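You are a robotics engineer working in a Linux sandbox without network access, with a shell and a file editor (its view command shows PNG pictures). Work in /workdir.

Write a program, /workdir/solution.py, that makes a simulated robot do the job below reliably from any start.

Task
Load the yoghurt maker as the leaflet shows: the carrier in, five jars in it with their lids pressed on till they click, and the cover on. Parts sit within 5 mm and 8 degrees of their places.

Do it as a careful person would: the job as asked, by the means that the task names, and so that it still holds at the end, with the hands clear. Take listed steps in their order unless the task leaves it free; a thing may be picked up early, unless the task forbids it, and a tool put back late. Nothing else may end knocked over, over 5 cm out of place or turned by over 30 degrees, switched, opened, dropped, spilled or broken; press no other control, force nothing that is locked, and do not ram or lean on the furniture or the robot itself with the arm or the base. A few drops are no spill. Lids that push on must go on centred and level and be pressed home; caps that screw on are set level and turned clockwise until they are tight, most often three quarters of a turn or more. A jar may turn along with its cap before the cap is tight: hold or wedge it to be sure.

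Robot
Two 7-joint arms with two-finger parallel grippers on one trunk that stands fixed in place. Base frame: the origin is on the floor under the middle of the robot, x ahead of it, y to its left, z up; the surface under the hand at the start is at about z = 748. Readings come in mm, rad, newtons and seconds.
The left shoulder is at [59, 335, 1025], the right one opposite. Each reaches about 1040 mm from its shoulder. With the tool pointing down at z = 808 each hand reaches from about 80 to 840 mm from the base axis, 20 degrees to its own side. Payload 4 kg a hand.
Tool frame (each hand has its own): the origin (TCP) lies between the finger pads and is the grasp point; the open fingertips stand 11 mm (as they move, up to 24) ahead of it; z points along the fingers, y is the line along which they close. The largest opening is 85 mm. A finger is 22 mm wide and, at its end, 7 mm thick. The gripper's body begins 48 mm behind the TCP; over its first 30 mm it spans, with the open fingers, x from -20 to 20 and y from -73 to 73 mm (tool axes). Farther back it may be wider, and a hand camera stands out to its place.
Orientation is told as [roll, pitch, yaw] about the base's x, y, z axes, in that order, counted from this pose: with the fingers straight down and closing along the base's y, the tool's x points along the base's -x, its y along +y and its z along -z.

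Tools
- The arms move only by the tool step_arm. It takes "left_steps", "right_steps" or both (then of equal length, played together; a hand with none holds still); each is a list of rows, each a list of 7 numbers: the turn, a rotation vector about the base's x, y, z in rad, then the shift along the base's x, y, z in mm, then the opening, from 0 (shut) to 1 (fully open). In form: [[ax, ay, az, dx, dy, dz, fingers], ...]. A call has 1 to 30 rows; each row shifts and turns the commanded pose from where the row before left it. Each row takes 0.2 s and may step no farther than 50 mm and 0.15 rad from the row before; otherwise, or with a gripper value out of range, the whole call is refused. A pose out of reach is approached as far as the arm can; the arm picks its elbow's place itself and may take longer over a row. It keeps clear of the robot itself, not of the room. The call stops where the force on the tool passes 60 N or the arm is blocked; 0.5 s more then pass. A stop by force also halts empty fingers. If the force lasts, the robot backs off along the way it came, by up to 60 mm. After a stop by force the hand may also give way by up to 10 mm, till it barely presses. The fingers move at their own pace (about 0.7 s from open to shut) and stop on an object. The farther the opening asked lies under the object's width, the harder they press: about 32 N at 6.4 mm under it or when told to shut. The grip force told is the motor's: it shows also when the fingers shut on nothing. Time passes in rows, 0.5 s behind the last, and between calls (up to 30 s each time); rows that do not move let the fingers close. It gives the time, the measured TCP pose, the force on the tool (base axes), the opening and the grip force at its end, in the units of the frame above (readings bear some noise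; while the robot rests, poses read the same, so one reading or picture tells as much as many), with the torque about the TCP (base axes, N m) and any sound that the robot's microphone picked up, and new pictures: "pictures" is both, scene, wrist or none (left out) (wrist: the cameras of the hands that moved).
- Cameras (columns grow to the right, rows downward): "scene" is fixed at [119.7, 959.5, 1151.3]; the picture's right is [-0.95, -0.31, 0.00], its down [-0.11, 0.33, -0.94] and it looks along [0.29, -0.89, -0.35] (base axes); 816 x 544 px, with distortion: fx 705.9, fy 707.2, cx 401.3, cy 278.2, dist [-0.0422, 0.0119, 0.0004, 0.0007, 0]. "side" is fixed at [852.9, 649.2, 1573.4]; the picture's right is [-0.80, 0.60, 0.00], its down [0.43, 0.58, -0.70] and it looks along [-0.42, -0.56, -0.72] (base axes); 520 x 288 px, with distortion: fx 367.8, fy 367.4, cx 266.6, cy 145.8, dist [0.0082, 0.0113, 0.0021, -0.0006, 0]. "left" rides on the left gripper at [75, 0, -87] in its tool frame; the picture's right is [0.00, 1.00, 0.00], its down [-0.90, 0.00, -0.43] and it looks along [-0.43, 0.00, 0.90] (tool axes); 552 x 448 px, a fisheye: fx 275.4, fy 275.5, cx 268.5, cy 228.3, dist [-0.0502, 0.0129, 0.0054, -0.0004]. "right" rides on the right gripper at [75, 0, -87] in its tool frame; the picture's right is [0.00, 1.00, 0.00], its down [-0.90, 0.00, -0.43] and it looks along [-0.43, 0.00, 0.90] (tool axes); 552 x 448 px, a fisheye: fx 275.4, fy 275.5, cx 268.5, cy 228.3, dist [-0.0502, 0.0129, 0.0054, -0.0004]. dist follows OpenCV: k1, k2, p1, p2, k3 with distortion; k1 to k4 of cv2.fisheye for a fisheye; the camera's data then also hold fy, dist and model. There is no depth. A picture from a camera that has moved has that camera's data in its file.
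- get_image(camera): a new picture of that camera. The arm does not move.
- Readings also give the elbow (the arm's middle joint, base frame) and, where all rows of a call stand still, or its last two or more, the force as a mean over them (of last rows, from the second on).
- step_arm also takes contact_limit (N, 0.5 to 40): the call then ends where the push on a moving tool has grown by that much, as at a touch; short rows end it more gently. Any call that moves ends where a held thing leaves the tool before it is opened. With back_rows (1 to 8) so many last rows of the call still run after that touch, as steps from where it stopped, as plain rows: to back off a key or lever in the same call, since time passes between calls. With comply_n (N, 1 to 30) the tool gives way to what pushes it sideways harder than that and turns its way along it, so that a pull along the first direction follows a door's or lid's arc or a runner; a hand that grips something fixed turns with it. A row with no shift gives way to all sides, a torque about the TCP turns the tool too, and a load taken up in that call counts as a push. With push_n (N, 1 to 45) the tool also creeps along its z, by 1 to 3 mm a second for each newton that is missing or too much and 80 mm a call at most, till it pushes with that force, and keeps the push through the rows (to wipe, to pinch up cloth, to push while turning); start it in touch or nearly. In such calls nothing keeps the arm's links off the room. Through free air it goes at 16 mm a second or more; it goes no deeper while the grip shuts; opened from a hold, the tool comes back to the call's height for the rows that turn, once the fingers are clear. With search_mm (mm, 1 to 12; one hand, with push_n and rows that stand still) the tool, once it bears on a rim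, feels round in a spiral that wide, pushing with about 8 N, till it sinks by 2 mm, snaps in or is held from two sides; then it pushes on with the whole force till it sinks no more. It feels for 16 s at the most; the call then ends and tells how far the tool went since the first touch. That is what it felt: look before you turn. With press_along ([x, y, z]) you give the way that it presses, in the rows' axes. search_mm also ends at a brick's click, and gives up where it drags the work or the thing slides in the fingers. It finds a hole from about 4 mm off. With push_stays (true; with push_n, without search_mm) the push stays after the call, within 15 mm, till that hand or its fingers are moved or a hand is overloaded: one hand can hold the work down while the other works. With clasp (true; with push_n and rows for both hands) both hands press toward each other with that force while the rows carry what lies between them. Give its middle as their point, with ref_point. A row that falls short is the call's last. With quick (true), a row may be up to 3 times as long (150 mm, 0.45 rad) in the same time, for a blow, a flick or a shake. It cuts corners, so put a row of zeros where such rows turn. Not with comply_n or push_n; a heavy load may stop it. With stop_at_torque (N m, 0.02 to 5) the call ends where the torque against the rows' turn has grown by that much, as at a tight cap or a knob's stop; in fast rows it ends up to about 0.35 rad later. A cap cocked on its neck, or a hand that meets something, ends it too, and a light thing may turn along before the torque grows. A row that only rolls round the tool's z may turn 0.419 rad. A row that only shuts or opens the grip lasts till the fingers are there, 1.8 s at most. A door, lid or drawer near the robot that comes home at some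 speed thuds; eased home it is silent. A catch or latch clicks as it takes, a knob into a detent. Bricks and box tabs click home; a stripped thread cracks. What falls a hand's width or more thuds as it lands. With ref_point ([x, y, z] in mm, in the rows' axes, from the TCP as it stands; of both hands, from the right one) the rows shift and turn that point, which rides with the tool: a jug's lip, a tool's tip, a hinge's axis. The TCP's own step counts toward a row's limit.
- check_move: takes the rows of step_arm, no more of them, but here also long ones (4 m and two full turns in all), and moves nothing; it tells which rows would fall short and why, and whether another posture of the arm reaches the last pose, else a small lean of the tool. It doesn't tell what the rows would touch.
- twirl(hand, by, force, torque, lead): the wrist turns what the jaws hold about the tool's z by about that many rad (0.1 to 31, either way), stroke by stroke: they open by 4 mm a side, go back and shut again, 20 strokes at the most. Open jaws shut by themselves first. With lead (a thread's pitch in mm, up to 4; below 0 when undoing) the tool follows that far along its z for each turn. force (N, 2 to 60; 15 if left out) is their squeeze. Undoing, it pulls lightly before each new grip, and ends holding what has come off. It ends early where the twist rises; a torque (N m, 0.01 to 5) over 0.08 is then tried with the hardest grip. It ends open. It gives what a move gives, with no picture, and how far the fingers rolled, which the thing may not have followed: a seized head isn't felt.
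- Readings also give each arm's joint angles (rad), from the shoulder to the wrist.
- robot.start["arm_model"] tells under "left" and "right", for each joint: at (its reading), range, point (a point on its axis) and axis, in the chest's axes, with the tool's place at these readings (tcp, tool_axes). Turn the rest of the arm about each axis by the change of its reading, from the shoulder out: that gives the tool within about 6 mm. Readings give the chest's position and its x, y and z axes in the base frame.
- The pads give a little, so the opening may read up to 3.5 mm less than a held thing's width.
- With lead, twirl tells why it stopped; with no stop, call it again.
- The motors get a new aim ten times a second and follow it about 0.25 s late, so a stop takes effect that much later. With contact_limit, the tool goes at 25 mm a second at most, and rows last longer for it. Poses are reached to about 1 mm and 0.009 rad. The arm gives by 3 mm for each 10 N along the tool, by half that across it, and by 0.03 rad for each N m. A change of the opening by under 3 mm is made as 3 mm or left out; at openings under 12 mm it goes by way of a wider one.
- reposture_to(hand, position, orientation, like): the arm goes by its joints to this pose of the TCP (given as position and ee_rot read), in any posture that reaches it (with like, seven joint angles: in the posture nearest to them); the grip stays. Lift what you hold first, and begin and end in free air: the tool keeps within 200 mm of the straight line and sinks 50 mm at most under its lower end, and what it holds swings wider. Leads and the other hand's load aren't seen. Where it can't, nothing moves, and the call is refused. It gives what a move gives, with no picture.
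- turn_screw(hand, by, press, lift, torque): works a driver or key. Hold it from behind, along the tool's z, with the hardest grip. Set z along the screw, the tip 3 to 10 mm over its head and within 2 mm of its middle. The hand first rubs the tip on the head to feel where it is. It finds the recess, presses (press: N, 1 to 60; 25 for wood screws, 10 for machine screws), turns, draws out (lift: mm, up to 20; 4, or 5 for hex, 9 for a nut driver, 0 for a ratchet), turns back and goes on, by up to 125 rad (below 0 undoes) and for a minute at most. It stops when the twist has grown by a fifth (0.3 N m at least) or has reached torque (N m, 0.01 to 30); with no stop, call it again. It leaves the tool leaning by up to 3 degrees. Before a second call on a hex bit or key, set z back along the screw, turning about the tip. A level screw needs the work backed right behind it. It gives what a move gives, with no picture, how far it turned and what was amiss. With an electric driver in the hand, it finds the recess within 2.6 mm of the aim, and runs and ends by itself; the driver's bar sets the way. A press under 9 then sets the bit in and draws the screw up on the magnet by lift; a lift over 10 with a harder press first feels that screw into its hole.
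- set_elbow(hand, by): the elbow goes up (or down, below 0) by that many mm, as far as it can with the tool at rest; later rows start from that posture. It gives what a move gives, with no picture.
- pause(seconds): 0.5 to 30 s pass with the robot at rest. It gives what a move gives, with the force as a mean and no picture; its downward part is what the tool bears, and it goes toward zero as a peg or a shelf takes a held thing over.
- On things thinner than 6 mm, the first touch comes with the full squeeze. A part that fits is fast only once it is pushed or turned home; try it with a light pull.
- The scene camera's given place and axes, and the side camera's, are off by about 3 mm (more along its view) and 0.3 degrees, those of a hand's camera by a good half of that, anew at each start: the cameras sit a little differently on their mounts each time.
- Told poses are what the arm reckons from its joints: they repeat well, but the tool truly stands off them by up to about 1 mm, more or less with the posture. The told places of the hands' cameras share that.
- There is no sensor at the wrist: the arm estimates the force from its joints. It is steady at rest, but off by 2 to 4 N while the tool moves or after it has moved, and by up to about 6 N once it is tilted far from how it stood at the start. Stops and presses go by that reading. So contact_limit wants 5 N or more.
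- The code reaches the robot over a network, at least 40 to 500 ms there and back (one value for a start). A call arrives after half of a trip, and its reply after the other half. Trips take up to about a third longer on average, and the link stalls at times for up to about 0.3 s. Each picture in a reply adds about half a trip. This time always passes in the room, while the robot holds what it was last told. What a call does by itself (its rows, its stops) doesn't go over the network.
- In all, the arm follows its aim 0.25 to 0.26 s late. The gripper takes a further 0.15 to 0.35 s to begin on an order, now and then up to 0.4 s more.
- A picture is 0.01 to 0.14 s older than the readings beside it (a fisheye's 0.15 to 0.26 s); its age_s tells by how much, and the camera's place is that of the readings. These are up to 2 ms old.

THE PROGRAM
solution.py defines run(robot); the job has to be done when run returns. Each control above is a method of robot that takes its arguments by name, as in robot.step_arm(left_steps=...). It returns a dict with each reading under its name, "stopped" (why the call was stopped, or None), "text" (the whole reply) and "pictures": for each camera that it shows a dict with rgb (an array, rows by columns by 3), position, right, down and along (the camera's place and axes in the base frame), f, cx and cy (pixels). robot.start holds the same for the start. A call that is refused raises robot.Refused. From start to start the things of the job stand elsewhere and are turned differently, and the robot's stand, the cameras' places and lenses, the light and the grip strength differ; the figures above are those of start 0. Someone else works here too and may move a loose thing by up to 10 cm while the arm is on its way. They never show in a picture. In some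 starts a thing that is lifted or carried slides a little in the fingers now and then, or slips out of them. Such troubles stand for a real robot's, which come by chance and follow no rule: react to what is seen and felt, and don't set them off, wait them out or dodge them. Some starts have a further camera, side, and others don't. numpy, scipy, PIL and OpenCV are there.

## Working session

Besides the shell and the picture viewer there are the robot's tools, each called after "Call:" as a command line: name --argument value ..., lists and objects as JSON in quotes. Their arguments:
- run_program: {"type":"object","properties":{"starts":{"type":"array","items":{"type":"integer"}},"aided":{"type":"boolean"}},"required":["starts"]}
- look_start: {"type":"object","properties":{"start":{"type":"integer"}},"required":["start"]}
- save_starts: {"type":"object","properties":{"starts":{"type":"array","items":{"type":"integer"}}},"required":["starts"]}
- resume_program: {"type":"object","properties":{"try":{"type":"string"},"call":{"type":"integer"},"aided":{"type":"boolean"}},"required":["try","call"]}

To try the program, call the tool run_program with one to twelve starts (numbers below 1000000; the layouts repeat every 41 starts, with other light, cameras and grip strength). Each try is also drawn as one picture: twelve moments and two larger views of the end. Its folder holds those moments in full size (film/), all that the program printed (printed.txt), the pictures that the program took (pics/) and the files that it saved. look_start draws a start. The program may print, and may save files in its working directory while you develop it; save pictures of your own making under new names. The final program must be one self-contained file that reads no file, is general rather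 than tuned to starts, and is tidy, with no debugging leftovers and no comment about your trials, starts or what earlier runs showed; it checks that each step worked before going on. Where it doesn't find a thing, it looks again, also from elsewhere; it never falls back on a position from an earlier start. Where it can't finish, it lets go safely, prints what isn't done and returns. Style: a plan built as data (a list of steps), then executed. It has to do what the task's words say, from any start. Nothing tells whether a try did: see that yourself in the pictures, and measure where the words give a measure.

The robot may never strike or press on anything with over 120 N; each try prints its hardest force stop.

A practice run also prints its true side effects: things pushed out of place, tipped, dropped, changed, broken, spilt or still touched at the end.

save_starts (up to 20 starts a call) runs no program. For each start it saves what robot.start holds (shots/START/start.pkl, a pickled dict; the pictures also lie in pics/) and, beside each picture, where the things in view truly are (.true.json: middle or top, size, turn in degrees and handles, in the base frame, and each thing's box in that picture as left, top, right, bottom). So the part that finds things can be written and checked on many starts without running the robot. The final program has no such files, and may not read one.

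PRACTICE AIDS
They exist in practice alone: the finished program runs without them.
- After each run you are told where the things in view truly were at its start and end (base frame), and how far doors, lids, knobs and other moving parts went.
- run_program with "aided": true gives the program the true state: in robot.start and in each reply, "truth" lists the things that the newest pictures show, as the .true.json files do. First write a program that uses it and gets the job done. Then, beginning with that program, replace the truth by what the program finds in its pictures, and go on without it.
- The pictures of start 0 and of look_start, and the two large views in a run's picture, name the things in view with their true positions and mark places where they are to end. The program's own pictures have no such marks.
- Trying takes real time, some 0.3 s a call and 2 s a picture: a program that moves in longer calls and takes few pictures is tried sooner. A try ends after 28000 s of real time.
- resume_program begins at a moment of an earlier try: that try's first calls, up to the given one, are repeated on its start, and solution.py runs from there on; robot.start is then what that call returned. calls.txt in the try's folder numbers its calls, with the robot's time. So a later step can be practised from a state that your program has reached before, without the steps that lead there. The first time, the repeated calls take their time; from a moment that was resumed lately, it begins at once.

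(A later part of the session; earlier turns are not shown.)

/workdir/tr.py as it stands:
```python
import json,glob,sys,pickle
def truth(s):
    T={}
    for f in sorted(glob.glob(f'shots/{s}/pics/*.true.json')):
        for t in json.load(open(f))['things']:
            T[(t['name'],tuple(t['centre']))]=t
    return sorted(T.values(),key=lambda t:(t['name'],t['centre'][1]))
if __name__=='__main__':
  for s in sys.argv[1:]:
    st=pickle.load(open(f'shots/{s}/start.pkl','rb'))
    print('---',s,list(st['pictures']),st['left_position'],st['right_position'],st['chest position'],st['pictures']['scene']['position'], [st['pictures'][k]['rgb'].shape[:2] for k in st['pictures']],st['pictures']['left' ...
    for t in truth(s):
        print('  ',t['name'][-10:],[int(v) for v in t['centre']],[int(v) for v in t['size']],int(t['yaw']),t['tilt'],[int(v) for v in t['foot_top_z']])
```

View /workdir/v/leaf.png

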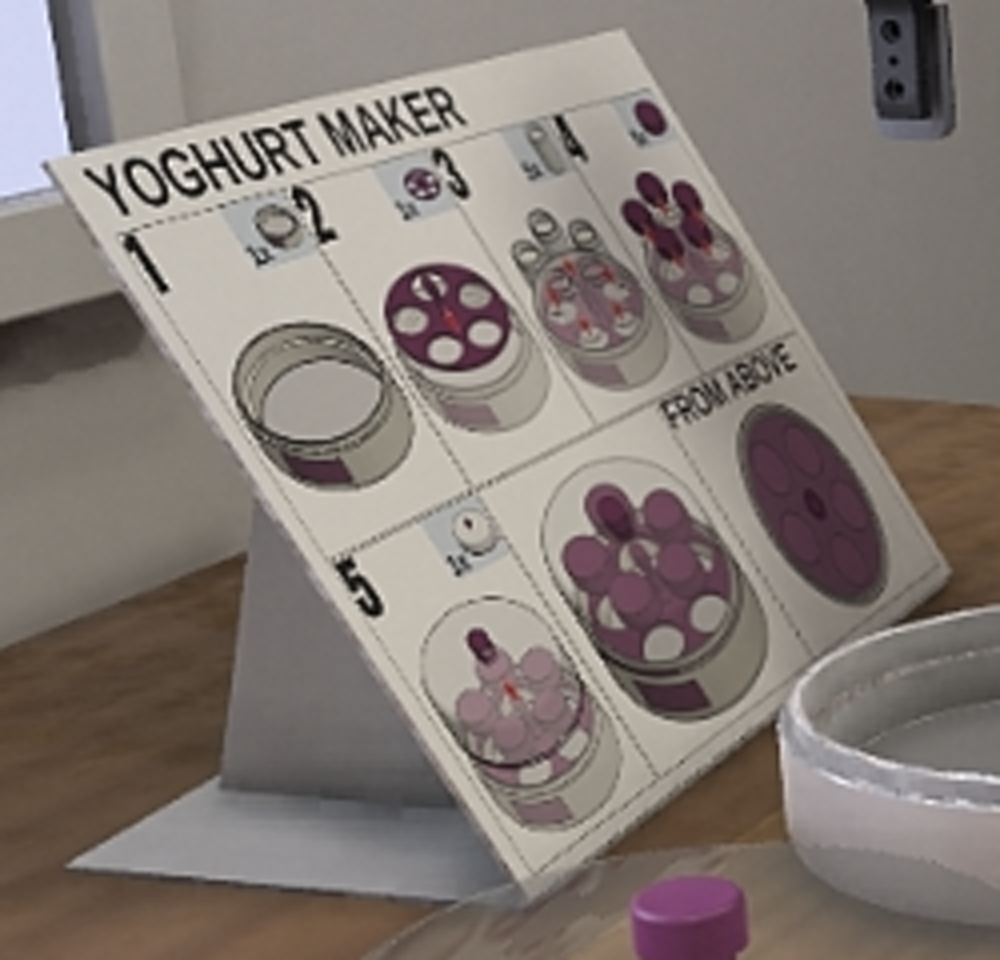

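```bash
cd /workdir; cat > st.py <<'E'
from tr import *
import numpy as np
for s in list(range(44))+[47,50]:
    T=truth(s); st=pickle.load(open(f'shots/{s}/start.pkl','rb'))
    g=lambda n:[t for t in T if t['name'].endswith(n)]
    b=g('base')[0]; c=g('carrier')[0]; v=g('cover')[0]; bo=g('board')[0]
    I=lambda t:[int(x) for x in t['centre']]
    print(s,'bo',I(bo),int(bo['yaw']),'b',I(b)[:2],int(b['yaw']),'car',I(c),int(c['yaw']),c['tilt'],'cov',I(v),v['tilt'],len(g('jar')),len(g('lid')),'side' in st['pictures'],
      '|',[(t['name'][-3:],I(t),t['tilt']) for t in T if t['tilt']>0])
J=np.array([t['centre'] for s in range(41) for t in truth(s) if t['name'].endswith('jar')]);print(J.min(0),J.max(0))
J=np.array([t['centre'] for s in range(41) for t in truth(s) if t['name'].endswith('lid')]);print(J.min(0),J.max(0))
print(set((t['name'],tuple(t['size'])) for s in range(41) for t in truth(s)))
print([(s,[int(x) for x in t['centre']],t['yaw']) for s in range(41) for t in truth(s) if 'leaflet' in t['name']])
E
python3 st.py
```

```text
0 bo [497, 69, 754] -89 b [547, 69] -89 car [556, -185, 785] -89 0 cov [543, 334, 801] 0 5 5 True | [('jar', [374, 515, 787], 16), ('lid', [346, -370, 762], 15)]
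1 bo [589, 100, 754] -92 b [639, 98] -92 car [658, -184, 785] 87 0 cov [646, 363, 801] 0 5 5 True | [('jar', [492, 553, 787], 15)]
2 bo [556, 45, 754] -90 b [606, 44] -90 car [600, -327, 785] 104 0 cov [607, 309, 801] 0 5 5 True | []
3 bo [590, 40, 754] -90 b [670, 11] 89 car [645, -215, 785] -90 0 cov [683, 382, 801] 0 5 5 True | [('lid', [567, -388, 765], 21)]
4 bo [642, 65, 754] -88 b [692, 67] -88 car [696, -235, 785] 95 0 cov [684, 332, 801] 0 5 5 True | []
5 bo [547, -11, 754] -90 b [597, -11] -90 car [600, -266, 785] -90 0 cov [599, 254, 801] 0 5 5 True | [('lid', [461, -446, 763], 17)]
6 bo [593, 118, 754] -89 b [643, 119] -89 car [636, -135, 785] -171 0 cov [640, 384, 801] 0 5 5 True | [('jar', [556, 593, 774], 90)]
7 bo [581, -7, 754] -90 b [631, -7] -90 car [636, -346, 785] 65 0 cov [618, 320, 801] 0 5 5 True | []
8 bo [542, 33, 754] -91 b [592, 33] -91 car [618, -222, 785] -97 0 cov [596, 278, 801] 0 5 5 True | []
9 bo [690, 90, 754] -90 b [740, 90] -90 car [759, -190, 785] -92 0 cov [740, 355, 801] 0 5 5 True | [('jar', [630, 569, 774], 90), ('lid', [628, -337, 765], 22)]
10 bo [490, 90, 754] -90 b [540, 90] -90 car [545, -165, 785] -90 0 cov [566, 424, 801] 0 5 5 True | []
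11 bo [638, 34, 754] -91 b [706, 51] 94 car [687, -223, 785] -91 0 cov [695, 297, 801] 0 5 5 True | [('lid', [578, -410, 762], 13)]
12 bo [590, -10, 754] -90 b [640, -10] -90 car [676, -339, 785] -178 0 cov [647, 287, 801] 0 5 5 True | []
13 bo [549, 92, 754] -91 b [599, 92] -91 car [601, -163, 785] -91 0 cov [602, 357, 801] 0 5 5 True | [('jar', [510, 575, 774], 90)]
14 bo [542, 84, 754] -89 b [592, 85] -89 car [603, -170, 785] -89 0 cov [596, 328, 801] 0 5 5 True | [('jar', [413, 527, 788], 17)]
15 bo [689, 39, 754] -92 b [739, 38] -92 car [708, -242, 785] 91 0 cov [749, 346, 801] 0 5 5 True | []
16 bo [694, 136, 754] -92 b [736, 109] -175 car [740, -121, 785] -92 0 cov [753, 399, 801] 0 5 5 True | []
17 bo [691, -98, 754] -90 b [741, -98] -90 car [746, -353, 785] -90 0 cov [741, 167, 801] 0 5 5 True | [('jar', [517, 349, 787], 16), ('jar', [654, 388, 774], 90), ('lid', [612, -532, 764], 17)]
18 bo [649, 72, 754] -89 b [708, 133] -86 car [718, -293, 785] -59 0 cov [706, 402, 801] 0 5 5 True | []
19 bo [695, 136, 754] -90 b [745, 136] -90 car [749, -119, 785] -90 0 cov [746, 401, 801] 0 5 5 True | [('jar', [558, 618, 774], 90)]
20 bo [582, 5, 754] -90 b [631, -28] -89 car [637, -250, 785] -90 0 cov [631, 270, 801] 0 5 5 True | [('jar', [532, 454, 787], 15)]
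21 bo [533, 90, 754] -90 b [583, 90] -90 car [593, -204, 785] 9 0 cov [583, 355, 801] 0 5 5 True | [('lid', [413, -344, 764], 17)]
22 bo [585, 113, 754] -90 b [635, 113] -90 car [630, -165, 785] 95 0 cov [635, 378, 801] 0 5 5 True | [('jar', [541, 560, 787], 17), ('lid', [514, -327, 762], 15)]
23 bo [490, 90, 754] -90 b [540, 90] -90 car [547, -282, 785] -168 0 cov [550, 453, 801] 0 5 5 True | []
24 bo [636, 144, 754] -90 b [686, 144] -90 car [719, -87, 785] -91 0 cov [688, 409, 801] 0 5 5 True | [('jar', [598, 593, 787], 15), ('lid', [479, -275, 764], 19)]
25 bo [643, 186, 754] -91 b [693, 185] -91 car [695, -70, 785] -91 0 cov [696, 450, 801] 0 5 5 True | [('jar', [561, 636, 787], 15)]
26 bo [547, 13, 754] -89 b [605, 37] -92 car [610, -279, 785] 0 0 cov [593, 279, 801] 0 5 5 True | []
27 bo [533, 75, 754] -91 b [583, 74] -91 car [592, -284, 785] 21 0 cov [587, 339, 801] 0 5 5 True | []
28 bo [686, -28, 754] -89 b [736, -27] -89 car [747, -282, 785] -89 0 cov [729, 238, 801] 0 5 5 True | [('jar', [628, 445, 774], 90)]
29 bo [686, 9, 754] -91 b [736, 8] -91 car [738, -247, 785] -91 0 cov [753, 256, 801] 0 5 5 True | [('jar', [547, 457, 788], 17), ('jar', [646, 459, 787], 15), ('lid', [612, -436, 762], 13)]
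30 bo [489, 161, 754] -90 b [539, 161] -90 car [538, -195, 785] 1 0 cov [541, 426, 801] 0 5 5 True | [('jar', [415, 607, 788], 17)]
31 bo [643, 66, 754] -91 b [693, 65] -91 car [699, -215, 785] 25 0 cov [697, 330, 801] 0 5 5 True | [('jar', [513, 548, 774], 90)]
32 bo [585, 77, 754] -91 b [635, 76] -91 car [650, -222, 785] -172 0 cov [640, 341, 801] 0 5 5 True | [('jar', [461, 561, 775], 90), ('lid', [475, -368, 762], 13)]
33 bo [550, 63, 754] -89 b [600, 64] -89 car [607, -191, 785] -89 0 cov [597, 329, 801] 0 5 5 True | [('jar', [451, 547, 775], 90)]
34 bo [603, 140, 754] -90 b [653, 140] -90 car [658, -115, 785] -90 0 cov [653, 405, 801] 0 5 5 True | []
35 bo [541, 90, 754] -91 b [591, 90] -91 car [593, -165, 785] -91 0 cov [594, 355, 801] 0 5 5 True | [('jar', [523, 533, 788], 19), ('jar', [394, 534, 788], 20), ('lid', [417, -342, 764], 17)]
36 bo [544, 141, 754] -88 b [594, 143] -88 car [608, -112, 785] -88 0 cov [585, 408, 801] 0 5 5 True | [('jar', [378, 581, 788], 17), ('jar', [475, 627, 774], 90), ('lid', [508, -288, 765], 21)]
37 bo [646, -19, 754] -91 b [696, -20] -91 car [679, -291, 785] -9 0 cov [699, 276, 801] 0 5 5 True | [('lid', [467, -391, 767], 25)]
38 bo [601, -5, 754] -90 b [651, -5] -90 car [658, -260, 785] -90 0 cov [648, 260, 801] 0 5 5 True | [('jar', [541, 465, 774], 90)]
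39 bo [494, 5, 754] -90 b [544, 5] -90 car [545, -262, 785] 173 0 cov [546, 270, 801] 0 5 5 True | [('jar', [337, 488, 774], 90)]
40 bo [537, 8, 754] -90 b [613, 3] 179 car [594, -247, 785] -90 0 cov [586, 273, 801] 0 5 5 True | []
41 bo [497, 69, 754] -89 b [547, 69] -89 car [556, -185, 785] -89 0 cov [543, 334, 801] 0 5 5 True | [('jar', [374, 515, 787], 16), ('lid', [346, -370, 762], 15)]
42 bo [589, 100, 754] -92 b [639, 98] -92 car [658, -185, 785] 87 0 cov [646, 363, 801] 0 5 5 True | [('jar', [492, 553, 787], 15)]
43 bo [556, 45, 754] -90 b [606, 44] -90 car [600, -327, 785] 104 0 cov [607, 309, 801] 0 5 5 True | []
47 bo [593, 118, 754] -89 b [643, 119] -89 car [636, -135, 785] -171 0 cov [640, 384, 801] 0 5 5 True | [('jar', [556, 593, 774], 90)]Traceback (most recent call last):
  File "/workdir/st.py", line 6, in <module>
    b=g('base')[0]; c=g('carrier')[0]; v=g('cover')[0]; bo=g('board')[0]
                                                           ~~~~~~~~~~^^^
IndexError: list index out of range
```

Call:
look_start --start 9

```text
clock: 0.0
left_position: [505.9, 197.8, 1052.4]
left_ee_rot: [0.002, 0.0, 0.0]
left_ft_force: [0.0, 0.0, 0.0]
left_moment: [0.0, 0.0, 0.0]
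left_finger_gap: 85.3
left_grasp_force: 0.0
left_joint angles: [-0.22, 0.506, -0.852, 1.342, 0.377, 1.459, 2.532]
left_elbow: [253.0, 381.2, 1395.0]
right_position: [428.1, -167.5, 1075.3]
right_ee_rot: [0.0, 0.0, 0.002]
right_ft_force: [0.0, 0.0, 0.0]
right_moment: [0.0, 0.0, 0.0]
right_finger_gap: 85.3
right_grasp_force: 0.0
right_joint angles: [-0.164, 0.309, -0.789, 1.492, 0.22, 1.431, 2.51]
right_elbow: [180.9, -357.2, 1427.0]
chest position: [0.1, 0.0, 1024.7]
chest axes: [[1.0, 0.0004, 0.0], [-0.0004, 1.0, 0.0], [0.0, 0.0, 1.0]]
pictures: runs/004_start9/pics/000_scene.png, runs/004_start9/pics/000_right.png, runs/004_start9/pics/000_left.png, runs/004_start9/pics/000_side.png
```

View /workdir/runs/004_start9/pics/000_scene.png

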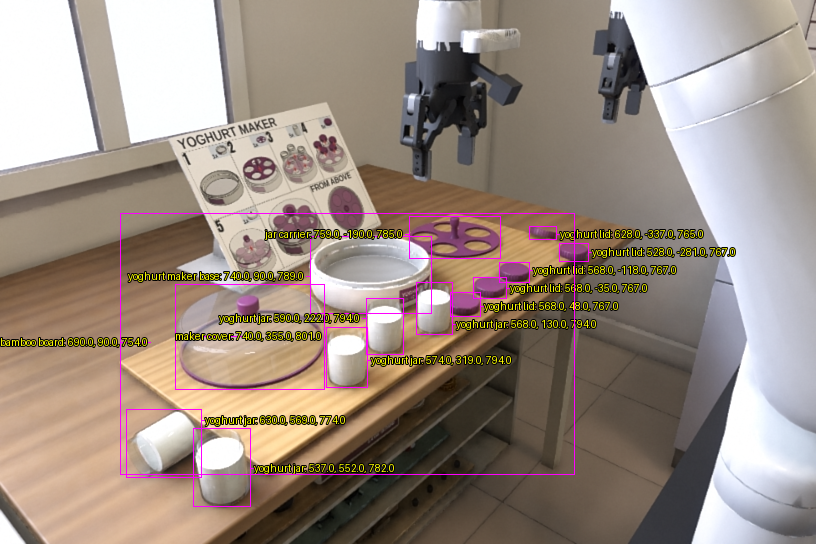

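```bash
cd /workdir; python3 -c "
import cv2,numpy as np
def crop(s,box,k):
    im=cv2.imread(f'shots/{s}/pics/000_scene.png')[box[1]:box[3],box[0]:box[2]]
    return cv2.resize(im,None,fx=k,fy=k,interpolation=cv2.INTER_CUBIC)
cv2.imwrite('v/a.png',crop(10,(330,110,816,480),3))
"; python3 - <<'E'
import sys; sys.path.insert(0,'/workdir')
import os; os.chdir('/workdir')
from tr import *
import numpy as np
J=np.array([t['centre'] for s in range(41) for t in truth(s) if t['name'].endswith('jar')]);print(J.min(0),J.max(0))
J=np.array([t['centre'] for s in range(41) for t in truth(s) if t['name'].endswith('lid')]);print(J.min(0),J.max(0))
print(set((t['name'],tuple(t['size'])) for s in range(41) for t in truth(s)))
print([(s,[int(x) for x in t['centre']],t['yaw']) for s in range(41) for t in truth(s) if 'leaflet' in t['name']])
for s in range(41):
    print(s,[ [int(v) for v in t['centre']] for t in truth(s) if t['name'].endswith('jar')], [ [int(v) for v in t['centre']] for t in truth(s) if t['name'].endswith('lid')])
E
```

```text
[321. -58. 774.] [733. 636. 794.]
[ 319. -532.  755.] [744. 254. 767.]
{('yoghurt maker base', (216.0, 216.0, 58.0)), ('yoghurt lid', (57.0, 57.0, 15.0)), ('maker cover', (216.0, 216.0, 81.0)), ('yoghurt jar', (54.0, 54.0, 68.0)), ('bamboo board', (840.0, 340.0, 12.0)), ('jar carrier', (194.0, 194.0, 50.0)), ('yoghurt maker leaflet', (420.0, 193.0, 265.0))}
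[(0, [832, -18, 881], -84.0), (8, [885, 62, 881], -86.0), (38, [911, 30, 881], -97.0), (39, [799, -17, 881], -89.0)]
0 [[375, 107, 794], [373, 190, 794], [372, 288, 794], [326, 375, 794], [374, 515, 787]] [[346, -370, 762], [379, -224, 767], [342, -138, 767], [331, -51, 767], [376, 25, 767]]
1 [[468, 143, 794], [470, 226, 794], [473, 309, 794], [475, 392, 794], [492, 553, 787]] [[479, -296, 767], [435, -198, 767], [461, -105, 767], [464, -22, 767], [466, 61, 767]]
2 [[405, 83, 794], [435, 168, 794], [435, 251, 794], [419, 338, 794], [464, 498, 782]] [[414, -423, 755], [394, -250, 767], [400, -162, 767], [634, -152, 767], [488, -134, 767]]
3 [[443, 170, 794], [664, 211, 794], [429, 355, 794], [520, 367, 794], [494, 502, 782]] [[436, -415, 755], [567, -388, 765], [459, -279, 767], [468, -85, 767], [483, 254, 767]]
4 [[519, 101, 794], [514, 267, 794], [474, 345, 794], [478, 469, 794], [564, 516, 782]] [[520, -345, 767], [529, -229, 767], [527, -146, 767], [524, -63, 767], [522, 20, 767]]
5 [[444, 39, 794], [426, 113, 794], [434, 200, 794], [427, 279, 794], [441, 454, 782]] [[461, -446, 763], [381, -317, 767], [424, -218, 767], [424, -135, 767], [378, -51, 767]]
6 [[440, 164, 794], [468, 323, 794], [421, 430, 794], [473, 520, 794], [556, 593, 774]] [[454, -335, 755], [464, -215, 767], [473, -91, 767], [431, -7, 767], [471, 75, 767]]
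7 [[432, 124, 794], [733, 153, 794], [608, 154, 794], [415, 306, 794], [431, 399, 794]] [[446, -469, 755], [459, -298, 767], [459, -215, 767], [459, -132, 767], [467, 9, 767]]
8 [[383, 59, 794], [421, 158, 794], [425, 302, 794], [397, 380, 794], [433, 487, 782]] [[462, -423, 755], [435, -336, 767], [442, -218, 767], [415, -125, 767], [381, -28, 767]]
9 [[568, 130, 794], [590, 222, 794], [574, 319, 794], [537, 552, 782], [630, 569, 774]] [[628, -337, 765], [528, -281, 767], [568, -118, 767], [568, -35, 767], [568, 48, 767]]
10 [[328, 225, 794], [444, 264, 794], [368, 296, 794], [348, 453, 794], [321, 538, 782]] [[393, -327, 767], [395, -230, 767], [368, -118, 767], [368, -35, 767], [368, 48, 767]]
11 [[519, 160, 794], [521, 243, 794], [523, 326, 794], [488, 402, 794], [571, 483, 782]] [[494, -413, 755], [578, -410, 762], [511, -171, 767], [525, -80, 767], [481, 5, 767]]
12 [[468, 30, 794], [468, 113, 794], [446, 202, 794], [468, 279, 794], [418, 449, 782]] [[475, -469, 755], [468, -384, 767], [447, -309, 767], [479, -205, 767], [468, -52, 767]]
13 [[427, 134, 794], [390, 233, 794], [406, 311, 794], [433, 393, 794], [510, 575, 774]] [[411, -372, 755], [541, -307, 767], [452, -256, 767], [402, -74, 767], [426, 52, 767]]
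14 [[419, 121, 794], [418, 204, 794], [416, 287, 794], [414, 370, 794], [413, 527, 788]] [[408, -314, 767], [427, -210, 767], [451, -132, 767], [380, -44, 767], [421, 39, 767]]
15 [[530, 77, 794], [570, 165, 794], [572, 248, 794], [574, 331, 794], [553, 419, 794]] [[557, -331, 767], [549, -245, 767], [561, -165, 767], [563, -82, 767], [566, 1, 767]]
16 [[537, 191, 794], [576, 263, 794], [547, 353, 794], [582, 429, 794], [670, 552, 794]] [[589, -262, 767], [595, -187, 767], [520, -77, 767], [567, 15, 767], [570, 98, 767]]
17 [[569, -58, 794], [569, 25, 794], [569, 108, 794], [517, 349, 787], [654, 388, 774]] [[612, -532, 764], [589, -431, 767], [569, -306, 767], [569, -223, 767], [569, -140, 767]]
18 [[526, 109, 794], [524, 192, 794], [522, 275, 794], [520, 358, 794], [506, 552, 782]] [[509, -323, 767], [532, -139, 767], [744, -97, 767], [530, -56, 767], [488, 21, 767]]
19 [[573, 177, 794], [533, 272, 794], [538, 351, 794], [574, 426, 794], [558, 618, 774]] [[526, -321, 755], [613, -313, 755], [597, -201, 767], [526, -69, 767], [573, 95, 767]]
20 [[419, 57, 794], [460, 128, 794], [421, 208, 794], [437, 319, 794], [532, 454, 787]] [[460, -409, 767], [586, -393, 767], [449, -304, 767], [457, -218, 767], [460, -120, 767]]
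21 [[411, 129, 794], [411, 212, 794], [411, 295, 794], [411, 378, 794], [431, 495, 794]] [[413, -344, 764], [437, -202, 767], [412, -119, 767], [380, -43, 767], [412, 47, 767]]
22 [[463, 153, 794], [463, 236, 794], [463, 319, 794], [450, 501, 794], [541, 560, 787]] [[514, -327, 762], [479, -188, 767], [463, -95, 767], [463, -12, 767], [463, 71, 767]]
23 [[341, 41, 794], [361, 153, 794], [351, 306, 794], [355, 470, 794], [343, 558, 782]] [[369, -262, 767], [368, -118, 767], [514, -81, 767], [606, -78, 767], [368, -35, 767]]
24 [[495, 183, 794], [479, 266, 794], [515, 351, 794], [488, 533, 794], [598, 593, 787]] [[479, -275, 764], [472, -151, 767], [480, -62, 767], [513, 20, 767], [514, 103, 767]]
25 [[522, 227, 794], [522, 310, 794], [523, 393, 794], [524, 476, 794], [561, 636, 787]] [[614, -231, 767], [536, -100, 767], [519, -21, 767], [530, 61, 767], [496, 149, 767]]
26 [[424, 52, 794], [423, 135, 794], [422, 218, 794], [432, 338, 794], [432, 419, 794]] [[402, -448, 755], [429, -279, 767], [399, -189, 767], [427, -113, 767], [394, -31, 767]]
27 [[411, 117, 794], [424, 205, 794], [414, 283, 794], [389, 385, 794], [433, 551, 782]] [[379, -371, 755], [406, -214, 767], [372, -128, 767], [491, -101, 767], [363, 28, 767]]
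28 [[563, 9, 794], [536, 178, 794], [567, 270, 794], [514, 424, 782], [628, 445, 774]] [[689, -442, 767], [531, -354, 767], [569, -239, 767], [567, -156, 767], [565, -73, 767]]
29 [[565, 50, 794], [537, 175, 794], [591, 368, 794], [547, 457, 788], [646, 459, 787]] [[612, -436, 762], [564, -327, 767], [526, -235, 767], [563, -115, 767], [564, -32, 767]]
30 [[368, 202, 794], [368, 285, 794], [369, 368, 794], [356, 497, 794], [415, 607, 788]] [[387, -326, 755], [331, -185, 767], [357, -65, 767], [491, 1, 767], [319, 35, 767]]
31 [[484, 30, 794], [522, 108, 794], [519, 186, 794], [515, 388, 794], [513, 548, 774]] [[481, -386, 755], [515, -306, 767], [516, -223, 767], [500, -139, 767], [519, -57, 767]]
32 [[463, 119, 794], [465, 202, 794], [431, 285, 794], [469, 368, 794], [461, 561, 775]] [[475, -368, 762], [484, -250, 767], [458, -129, 767], [460, -46, 767], [462, 37, 767]]
33 [[427, 102, 794], [426, 185, 794], [425, 268, 794], [382, 341, 794], [451, 547, 775]] [[507, -338, 767], [404, -301, 767], [430, -146, 767], [429, -63, 767], [411, 28, 767]]
34 [[481, 180, 794], [481, 263, 794], [476, 357, 794], [481, 429, 794], [481, 512, 794]] [[506, -314, 755], [517, -156, 767], [456, -65, 767], [481, 15, 767], [481, 98, 767]]
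35 [[419, 132, 794], [386, 229, 794], [431, 365, 794], [523, 533, 788], [394, 534, 788]] [[417, -342, 764], [450, -207, 767], [372, -117, 767], [417, -33, 767], [418, 50, 767]]
36 [[421, 177, 794], [408, 252, 794], [392, 422, 794], [378, 581, 788], [475, 627, 774]] [[508, -288, 765], [395, -242, 767], [389, -156, 767], [427, 12, 767], [424, 95, 767]]
37 [[525, 23, 794], [538, 101, 794], [527, 189, 794], [493, 287, 794], [484, 367, 794]] [[529, -531, 755], [467, -391, 767], [520, -308, 767], [521, -225, 767], [523, -59, 767]]
38 [[478, 34, 794], [478, 117, 794], [477, 200, 794], [492, 292, 794], [541, 465, 774]] [[565, -422, 767], [473, -394, 767], [481, -297, 767], [480, -131, 767], [479, -48, 767]]
39 [[330, 39, 794], [373, 129, 794], [373, 212, 794], [329, 329, 794], [337, 488, 774]] [[408, -474, 755], [323, -372, 767], [371, -285, 767], [329, -208, 767], [372, -36, 767]]
40 [[415, 47, 794], [381, 129, 794], [370, 205, 794], [422, 380, 794], [431, 510, 782]] [[386, -454, 755], [512, -403, 767], [387, -279, 767], [416, -118, 767], [416, -35, 767]]
```

View /workdir/v/a.png

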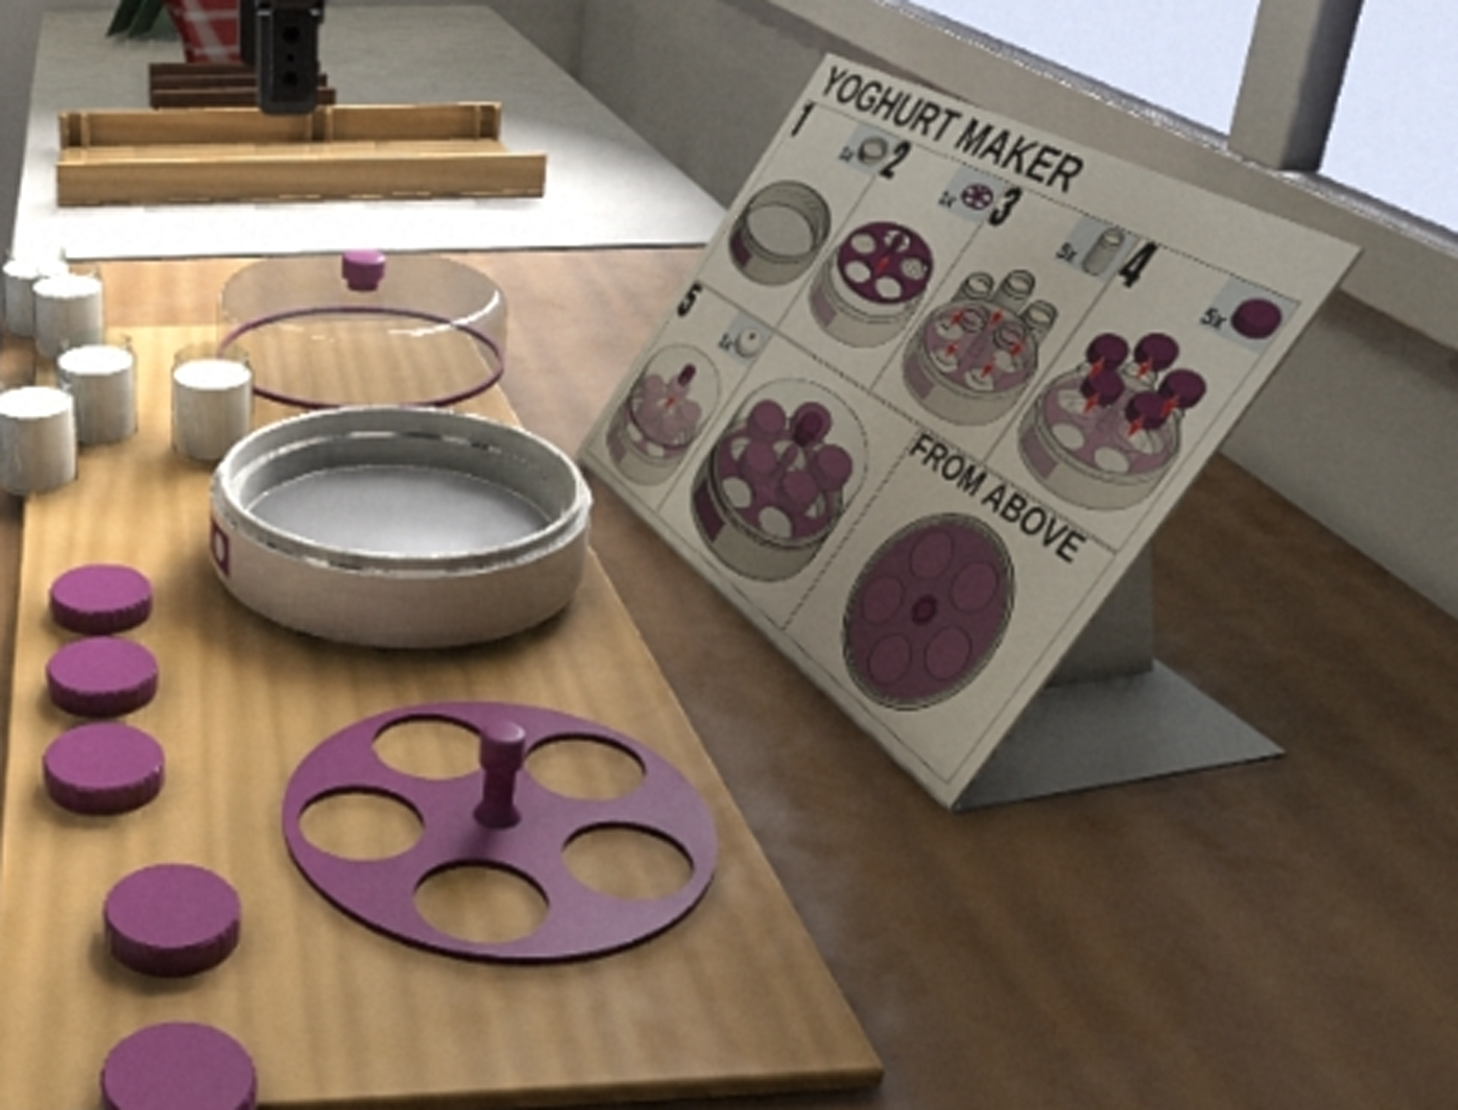

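```bash
cd /workdir; mkdir -p dev; cat > dev/xlib.py <<'E'
import numpy as np, pickle
from scipy.spatial.transform import Rotation as Rot
R0 = np.diag([-1.0, 1.0, -1.0])
def rot_of(rpy): return Rot.from_euler('xyz', rpy).as_matrix() @ R0
def orient(heading, lean):
    """camera on the side `heading` (deg), fingers lean toward it by lean (deg)"""
    return Rot.from_euler('z', heading, degrees=True).as_matrix() @ Rot.from_euler('y', -lean, degrees=True).as_matrix() @ np.diag([1.0,-1.0,-1.0])
class X:
    def __init__(s, robot):
        s.r=robot; s.last=robot.start; s.g={'left':1.0,'right':1.0}; s.n=0
    def pose(s,h): return np.array(s.last[h+'_position']), rot_of(s.last[h+'_ee_rot'])
    def rows(s,h,p,R,g=None,step=40,astep=0.14,p0=None,Ra=None):
        if p0 is None: p0,Ra=s.pose(h)
        if g is not None: s.g[h]=g
        rv=Rot.from_matrix(R@Ra.T).as_rotvec(); d=np.array(p)-p0
        n=int(max(1,np.ceil(np.linalg.norm(d)/step),np.ceil(np.linalg.norm(rv)/astep)))
        return [list(rv/n)+list(d/n)+[s.g[h]]]*n
    def go(s,h,p,R,g=None,step=40,**kw):
        rows=s.rows(h,p,R,g,step)
        for i in range(0,len(rows),30):
            s.last=s.r.step_arm(**{h+'_steps':rows[i:i+30]},**kw)
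        pp,RR=s.pose(h)
        print(h,'go',np.round(p,1),'err',np.round(pp-p,1),np.round(Rot.from_matrix(RR@R.T).as_rotvec(),3),'F',s.last[h+'_ft_force'],'gap',s.last[h+'_finger_gap'],s.last[h+'_grasp_force'],s.last['stopped'],'q',s.last[h+'_joint angles'],'t',s.last['clock'])
        return s.last
    def pic(s,c):
        r=s.r.get_image(camera=c); return r
E
cat > dev/e1.py <<'E'
def run(robot):
    x=X(robot)
    T=robot.start['truth']
    print(type(T), T if not isinstance(T,list) else T[0])
    p,R=x.pose('left')
    x.go('left',p,orient(-90,0)); x.go('left',p,orient(0,0))
    print(x.last['text']); print(list(x.last))
    p,R=x.pose('right')
    x.go('right',p,orient(90,0)); x.go('right',p,orient(0,0))
    x.go('right',[450,-300,1000],orient(0,25))
    def view(h,c,head,lean):
        R=orient(head,lean); x.go(h,np.array(c)-R@np.array([75,0,-87]),R); r=x.pic(h); return r
    r=view('left',[560,69,1060],0,25)
    print(r['text']); print(list(r))
    view('left',[580,69,990],0,25)
    view('left',[680,20,1020],0,70)
    view('left',[700,-100,980],0,70)
    view('left',[700,60,980],0,70)
    view('left',[560,334,1020],0,25)
    view('left',[400,190,960],0,25)
    view('left',[400,515,960],0,25)
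    view('left',[330,400,1000],0,25)
    view('right',[580,-185,980],0,25)
    view('right',[400,-224,930],0,25)
    view('right',[370,-370,930],0,25)
    x.pic('scene')
E
cat dev/xlib.py dev/e1.py > solution.py
```

```text
(no output)
```

Call:
run_program --starts '[0]' --aided true

```text
start 0: the program ran to its end; ended at 48 s after 30 calls; force stops 0; side effects: none; picture: runs/005_start0/film.png
truly, at the start (base frame, mm): yoghurt maker base middle [547.0, 69.0, 789.0], turned -89.0 degrees; jar carrier middle [556.0, -185.0, 785.0], turned -89.0 degrees; yoghurt jar middle [326.0, 375.0, 794.0], turned -3.0 degrees; yoghurt jar middle [372.0, 288.0, 794.0], turned -12.0 degrees; yoghurt jar middle [374.0, 515.0, 787.0], turned 178.0 degrees; yoghurt jar middle [373.0, 190.0, 794.0], turned -89.0 degrees; yoghurt jar middle [375.0, 107.0, 794.0], turned -89.0 degrees; maker cover middle [543.0, 334.0, 801.0], turned -89.0 degrees; yoghurt lid middle [376.0, 25.0, 767.0], turned -89.0 degrees; yoghurt lid middle [331.0, -51.0, 767.0], turned 92.0 degrees; yoghurt lid middle [342.0, -138.0, 767.0], turned -1.0 degrees; yoghurt lid middle [379.0, -224.0, 767.0], turned -89.0 degrees; yoghurt lid middle [346.0, -370.0, 762.0], turned 38.0 degrees; bamboo board middle [497.0, 69.0, 754.0], turned -89.0 degrees; yoghurt maker leaflet middle [832.0, -18.0, 881.0], turned -84.0 degrees
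truly, at the end (base frame, mm): yoghurt maker base middle [547.0, 69.0, 789.0], turned -89.0 degrees; jar carrier middle [556.0, -185.0, 785.0], turned -89.0 degrees; yoghurt jar middle [326.0, 375.0, 794.0], turned -3.0 degrees; yoghurt jar middle [372.0, 288.0, 794.0], turned -12.0 degrees; yoghurt jar middle [374.0, 515.0, 787.0], turned 178.0 degrees; yoghurt jar middle [373.0, 190.0, 794.0], turned -89.0 degrees; yoghurt jar middle [375.0, 107.0, 794.0], turned -89.0 degrees; maker cover middle [543.0, 334.0, 801.0], turned -89.0 degrees; yoghurt lid middle [376.0, 25.0, 767.0], turned -89.0 degrees; yoghurt lid middle [331.0, -51.0, 767.0], turned 92.0 degrees; yoghurt lid middle [342.0, -138.0, 767.0], turned -1.0 degrees; yoghurt lid middle [379.0, -224.0, 767.0], turned -89.0 degrees; yoghurt lid middle [346.0, -370.0, 762.0], turned 38.0 degrees; bamboo board middle [497.0, 69.0, 754.0], turned -89.0 degrees
 0.408, -0.597, 1.375, 0.227, 1.431, 1.115] t 9.6
right go [ 497.8 -217.9 1059.5] err [ 0.1 -0.2 -0.2] [0. 0. 0.] F [1.2, -1.0, -2.0] gap 85.2 0.0 None q [0.073, 0.36, -0.257, 1.388, 0.089, 1.407, -0.33] t 12.9
right go [ 450 -300 1000] err [-0.5  0.1  0.3] [-0.006  0.003  0.004] F [1.4, -1.3, -0.9] gap 85.2 0.0 None q [-0.087, -0.01, -0.199, 2.129, 0.086, 0.593, -0.166] t 14.6
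left go [528.8  69.  949.5] err [ 0.6 -0.6 -0.1] [0.005 0.007 0.002] F [2.2, 1.2, -1.1] gap 85.2 0.2 None q [0.672, 0.419, 0.024, 1.754, 0.412, 0.667, -0.941] t 16.3
taken
['stopped', 'text', 'taken', 'truth', 'pictures']
left go [548.8  69.  879.5] err [-0.4  0.7 -0.4] [-0.005  0.001  0.001] F [2.7, 1.9, -0.7] gap 85.2 0.1 None q [0.679, 0.552, 0.08, 1.81, 0.464, 0.463, -1.004] t 18.2
left go [736.1  20.  919.8] err [ 0.5 -0.2  0.8] [-0.001 -0.    -0.001] F [5.5, 3.9, -3.2] gap 85.2 0.0 None q [1.342, 1.3, 1.276, 1.716, 0.386, -0.281, -1.621] t 20.8
left go [ 756.1 -100.   879.8] err [ 0.4  0.9 -1.1] [ 0.001 -0.005  0.003] F [4.6, 4.2, -4.2] gap 85.2 0.0 None q [1.316, 1.388, 1.152, 1.311, 0.318, 0.094, -1.621] t 23.1
left go [756.1  60.  879.8] err [-1.  -1.4  0.3] [-0.    -0.005 -0.004] F [3.6, 3.4, -4.2] gap 85.2 0.1 None q [1.272, 1.422, 1.3, 1.742, 0.302, -0.419, -1.628] t 25.2
left go [528.8 334.  909.5] err [-0.1  1.2  1.1] [-0.003  0.003  0.002] F [1.9, 0.7, -1.4] gap 85.2 0.0 None q [0.88, 0.578, 1.29, 2.124, 1.97, -0.714, -2.018] t 28.6
left go [368.8 190.  849.5] err [ 1.3 -1.1 -0.1] [ 0.005 -0.002  0.005] F [2.9, 2.0, -1.5] gap 85.2 0.0 None q [1.574, 0.548, 1.264, 2.531, 1.569, -0.321, -2.11] t 32.0
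left go [368.8 515.  849.5] err [ 1.100e+00 -3.208e+02 -1.000e-01] [0.003 0.007 0.003] F [3.6, 2.1, -1.1] gap 85.2 0.0 None q [1.353, 0.386, 0.915, 2.529, 1.452, -0.087, -2.005] t 34.9
left go [298.8 400.  889.5] err [  70.4 -204.5  -39.6] [0.004 0.008 0.001] F [2.7, 1.3, -1.0] gap 85.2 0.1 None q [1.304, 0.365, 0.848, 2.529, 1.389, -0.054, -1.941] t 36.5
right go [ 548.8 -185.   869.5] err [ 0.6  0.6 -0.3] [-0.003  0.002  0.001] F [2.2, -1.3, -1.2] gap 85.2 0.1 None q [0.358, 0.482, -0.035, 1.998, 0.614, 0.309, -0.937] t 39.1
right go [ 368.8 -224.   819.5] err [10.9  2.9  3.9] [ 0.     0.007 -0.006] F [1.4, 0.2, -1.6] gap 85.2 0.0 None q [-0.349, 1.058, -1.501, 2.532, 1.684, 1.363, -2.232] t 45.0
right go [ 338.8 -370.   819.5] err [ 40.8 145.8   4. ] [ 0.     0.008 -0.005] F [-1.4, 0.2, -1.3] gap 85.2 0.0 None q [-0.365, 1.058, -1.504, 2.534, 1.684, 1.36, -2.222] t 46.6
```

```bash
cd /workdir; ls runs/005_start0 runs/005_start0/pics; head -c 2500 runs/005_start0/printed.txt; python3 -c "
import cv2,numpy as np,glob
f=sorted(glob.glob('runs/005_start0/pics/*_left.png')+glob.glob('runs/005_start0/pics/*_right.png'))
print(f)
ims=[cv2.imread(x) for x in f]
for im,n in zip(ims,f): cv2.putText(im,n.split('/')[-1],(5,20),0,0.6,(0,255,255),2)
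ims=ims[-12:]
cv2.imwrite('v/a.png',np.vstack([np.hstack(ims[i*3:i*3+3]) for i in range(4)]))
"
```

```text
runs/005_start0:
calls.txt
film
film.png
pics
printed.txt
solution.py

runs/005_start0/pics:
000_left.json
000_left.png
000_right.json
000_right.png
000_scene.json
000_scene.png
000_side.json
000_side.png
009_left.json
009_left.png
012_left.json
012_left.png
014_left.json
014_left.png
016_left.json
016_left.png
019_left.json
019_left.png
022_left.json
022_left.png
024_left.json
024_left.png
027_left.json
027_left.png
029_left.json
029_left.png
031_right.json
031_right.png
034_right.json
034_right.png
036_right.json
036_right.png
037_scene.json
037_scene.png
<class 'list'> {'name': 'yoghurt maker base', 'centre': [547.0, 69.0, 789.0], 'size': [216.0, 216.0, 58.0], 'yaw': -89.0, 'tilt': 0, 'foot_top_z': [760.0, 818.0]}
left go [ 509.   190.2 1050.4] err [0.1 0.1 0. ] [ 0.001  0.005 -0.004] F [0.4, 0.9, 0.0] gap 85.2 0.0 None q [0.0, 0.44, -0.478, 1.332, 0.199, 1.422, 1.105] t 3.1
left go [ 509.   190.2 1050.4] err [-0.3  0.  -0.1] [ 0.    -0.004  0.005] F [0.0, 1.0, 0.1] gap 85.2 0.0 None q [0.211, 0.394, -0.138, 1.353, 0.056, 1.395, -0.353] t 6.4
clock: 6.4
left_position: [508.7, 190.2, 1050.3]
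left_ee_rot: [0.0, 0.004, -3.137]
left_ft_force: [0.0, 1.0, 0.1]
left_moment: [-0.23, 0.12, -0.16]
left_finger_gap: 85.2
left_grasp_force: 0.0
left_joint angles: [0.211, 0.394, -0.138, 1.353, 0.056, 1.395, -0.353]
left_elbow: [219.0, 302.0, 1413.0]
right_position: [497.8, -217.9, 1059.5]
right_ee_rot: [0.0, 0.0, 0.0]
right_ft_force: [0.4, -0.3, -0.1]
right_moment: [0.06, 0.04, 0.01]
right_finger_gap: 85.2
right_grasp_force: 0.2
right_joint angles: [-0.346, 0.511, -0.993, 1.372, 0.424, 1.48, 2.519]
right_elbow: [247.1, -406.0, 1394.2]
left joints allow a turn about the tool's z of: [4.189, -2.967]
chest position: [0.2, -0.1, 1024.9]
chest axes: [[1.0, 0.0, 0.0], [0.0, 1.0, 0.0], [0.0, 0.0, 1.0]]
['stopped', 'text', 'clock', 'left_position', 'left_ee_rot', 'left_ft_force', 'left_moment', 'left_finger_gap', 'left_grasp_force', 'left_joint angles', 'left_elbow', 'right_position', 'right_ee_rot', 'right_ft_force', 'right_moment', 'right_finger_gap', 'right_grasp_force', 'right_joint angles', 'right_elbow', "left joints allow a turn about the tool's z of", 'chest position', 'chest axes', 'truth', 'pictures']
right go [ 497.8 -217.9 1059.5] err [-0.4  0.1 -0.2] [-0.002  0.003 -0.003] F [0.9, -1.4, 0.1] gap 85.2 0.1 None q [-0.14, 0.408, -0.597, 1.375, 0.227, 1.431, 1.115] t 9.6
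right go [ 497.8 -217.9 1059.5] err [ 0.1 -0.2 -0.2] [0. 0. 0.] F [1.2, -1.0, -2.0] gap 85.2 0.0 None q [0.073, 0.36, -0.257, 1.388, 0.089, 1.407, -0.33] t 12.9
right go [ 450 -300 1000] err [-0.5  0.1  0.3] [-0.006  0.003  0.004] F [1.4, -1.3, -0.9] gap 85.2 0.0 None q [-0.087, -0.01, -0.199, 2.129, 0.086, 0.593, -0.166] t 14.6
left go [528.8  69.  949.5] err [ 0.6 -0.6 -0.1] [0.005 0.007 0.002] F [2.2, 1.2, -1.1] gap 85.2 0.2 None q [0.672, 0.419, 0.024, 1.754, 0.412, 0.667, -0.941] t 16.3
taken
['stopped', 'text', 'taken', 'truth', 'pictures']
left go [548.8  69.  879.5] err [-0.4  0.7 -0.4] [-0.005  0.001  0.001] F [2.7, 1.9, -0.7] gap 85.2 0.1 None['runs/005_start0/pics/000_left.png', 'runs/005_start0/pics/000_right.png', 'runs/005_start0/pics/009_left.png', 'runs/005_start0/pics/012_left.png', 'runs/005_start0/pics/014_left.png', 'runs/005_start0/pics/016_left.png', 'runs/005_start0/pics/019_left.png', 'runs/005_start0/pics/022_left.png', 'runs/005_start0/pics/024_left.png', 'runs/005_start0/pics/027_left.png', 'runs/005_start0/pics/029_left.png', 'runs/005_start0/pics/031_right.png', 'runs/005_start0/pics/034_right.png', 'runs/005_start0/pics/036_right.png']
```

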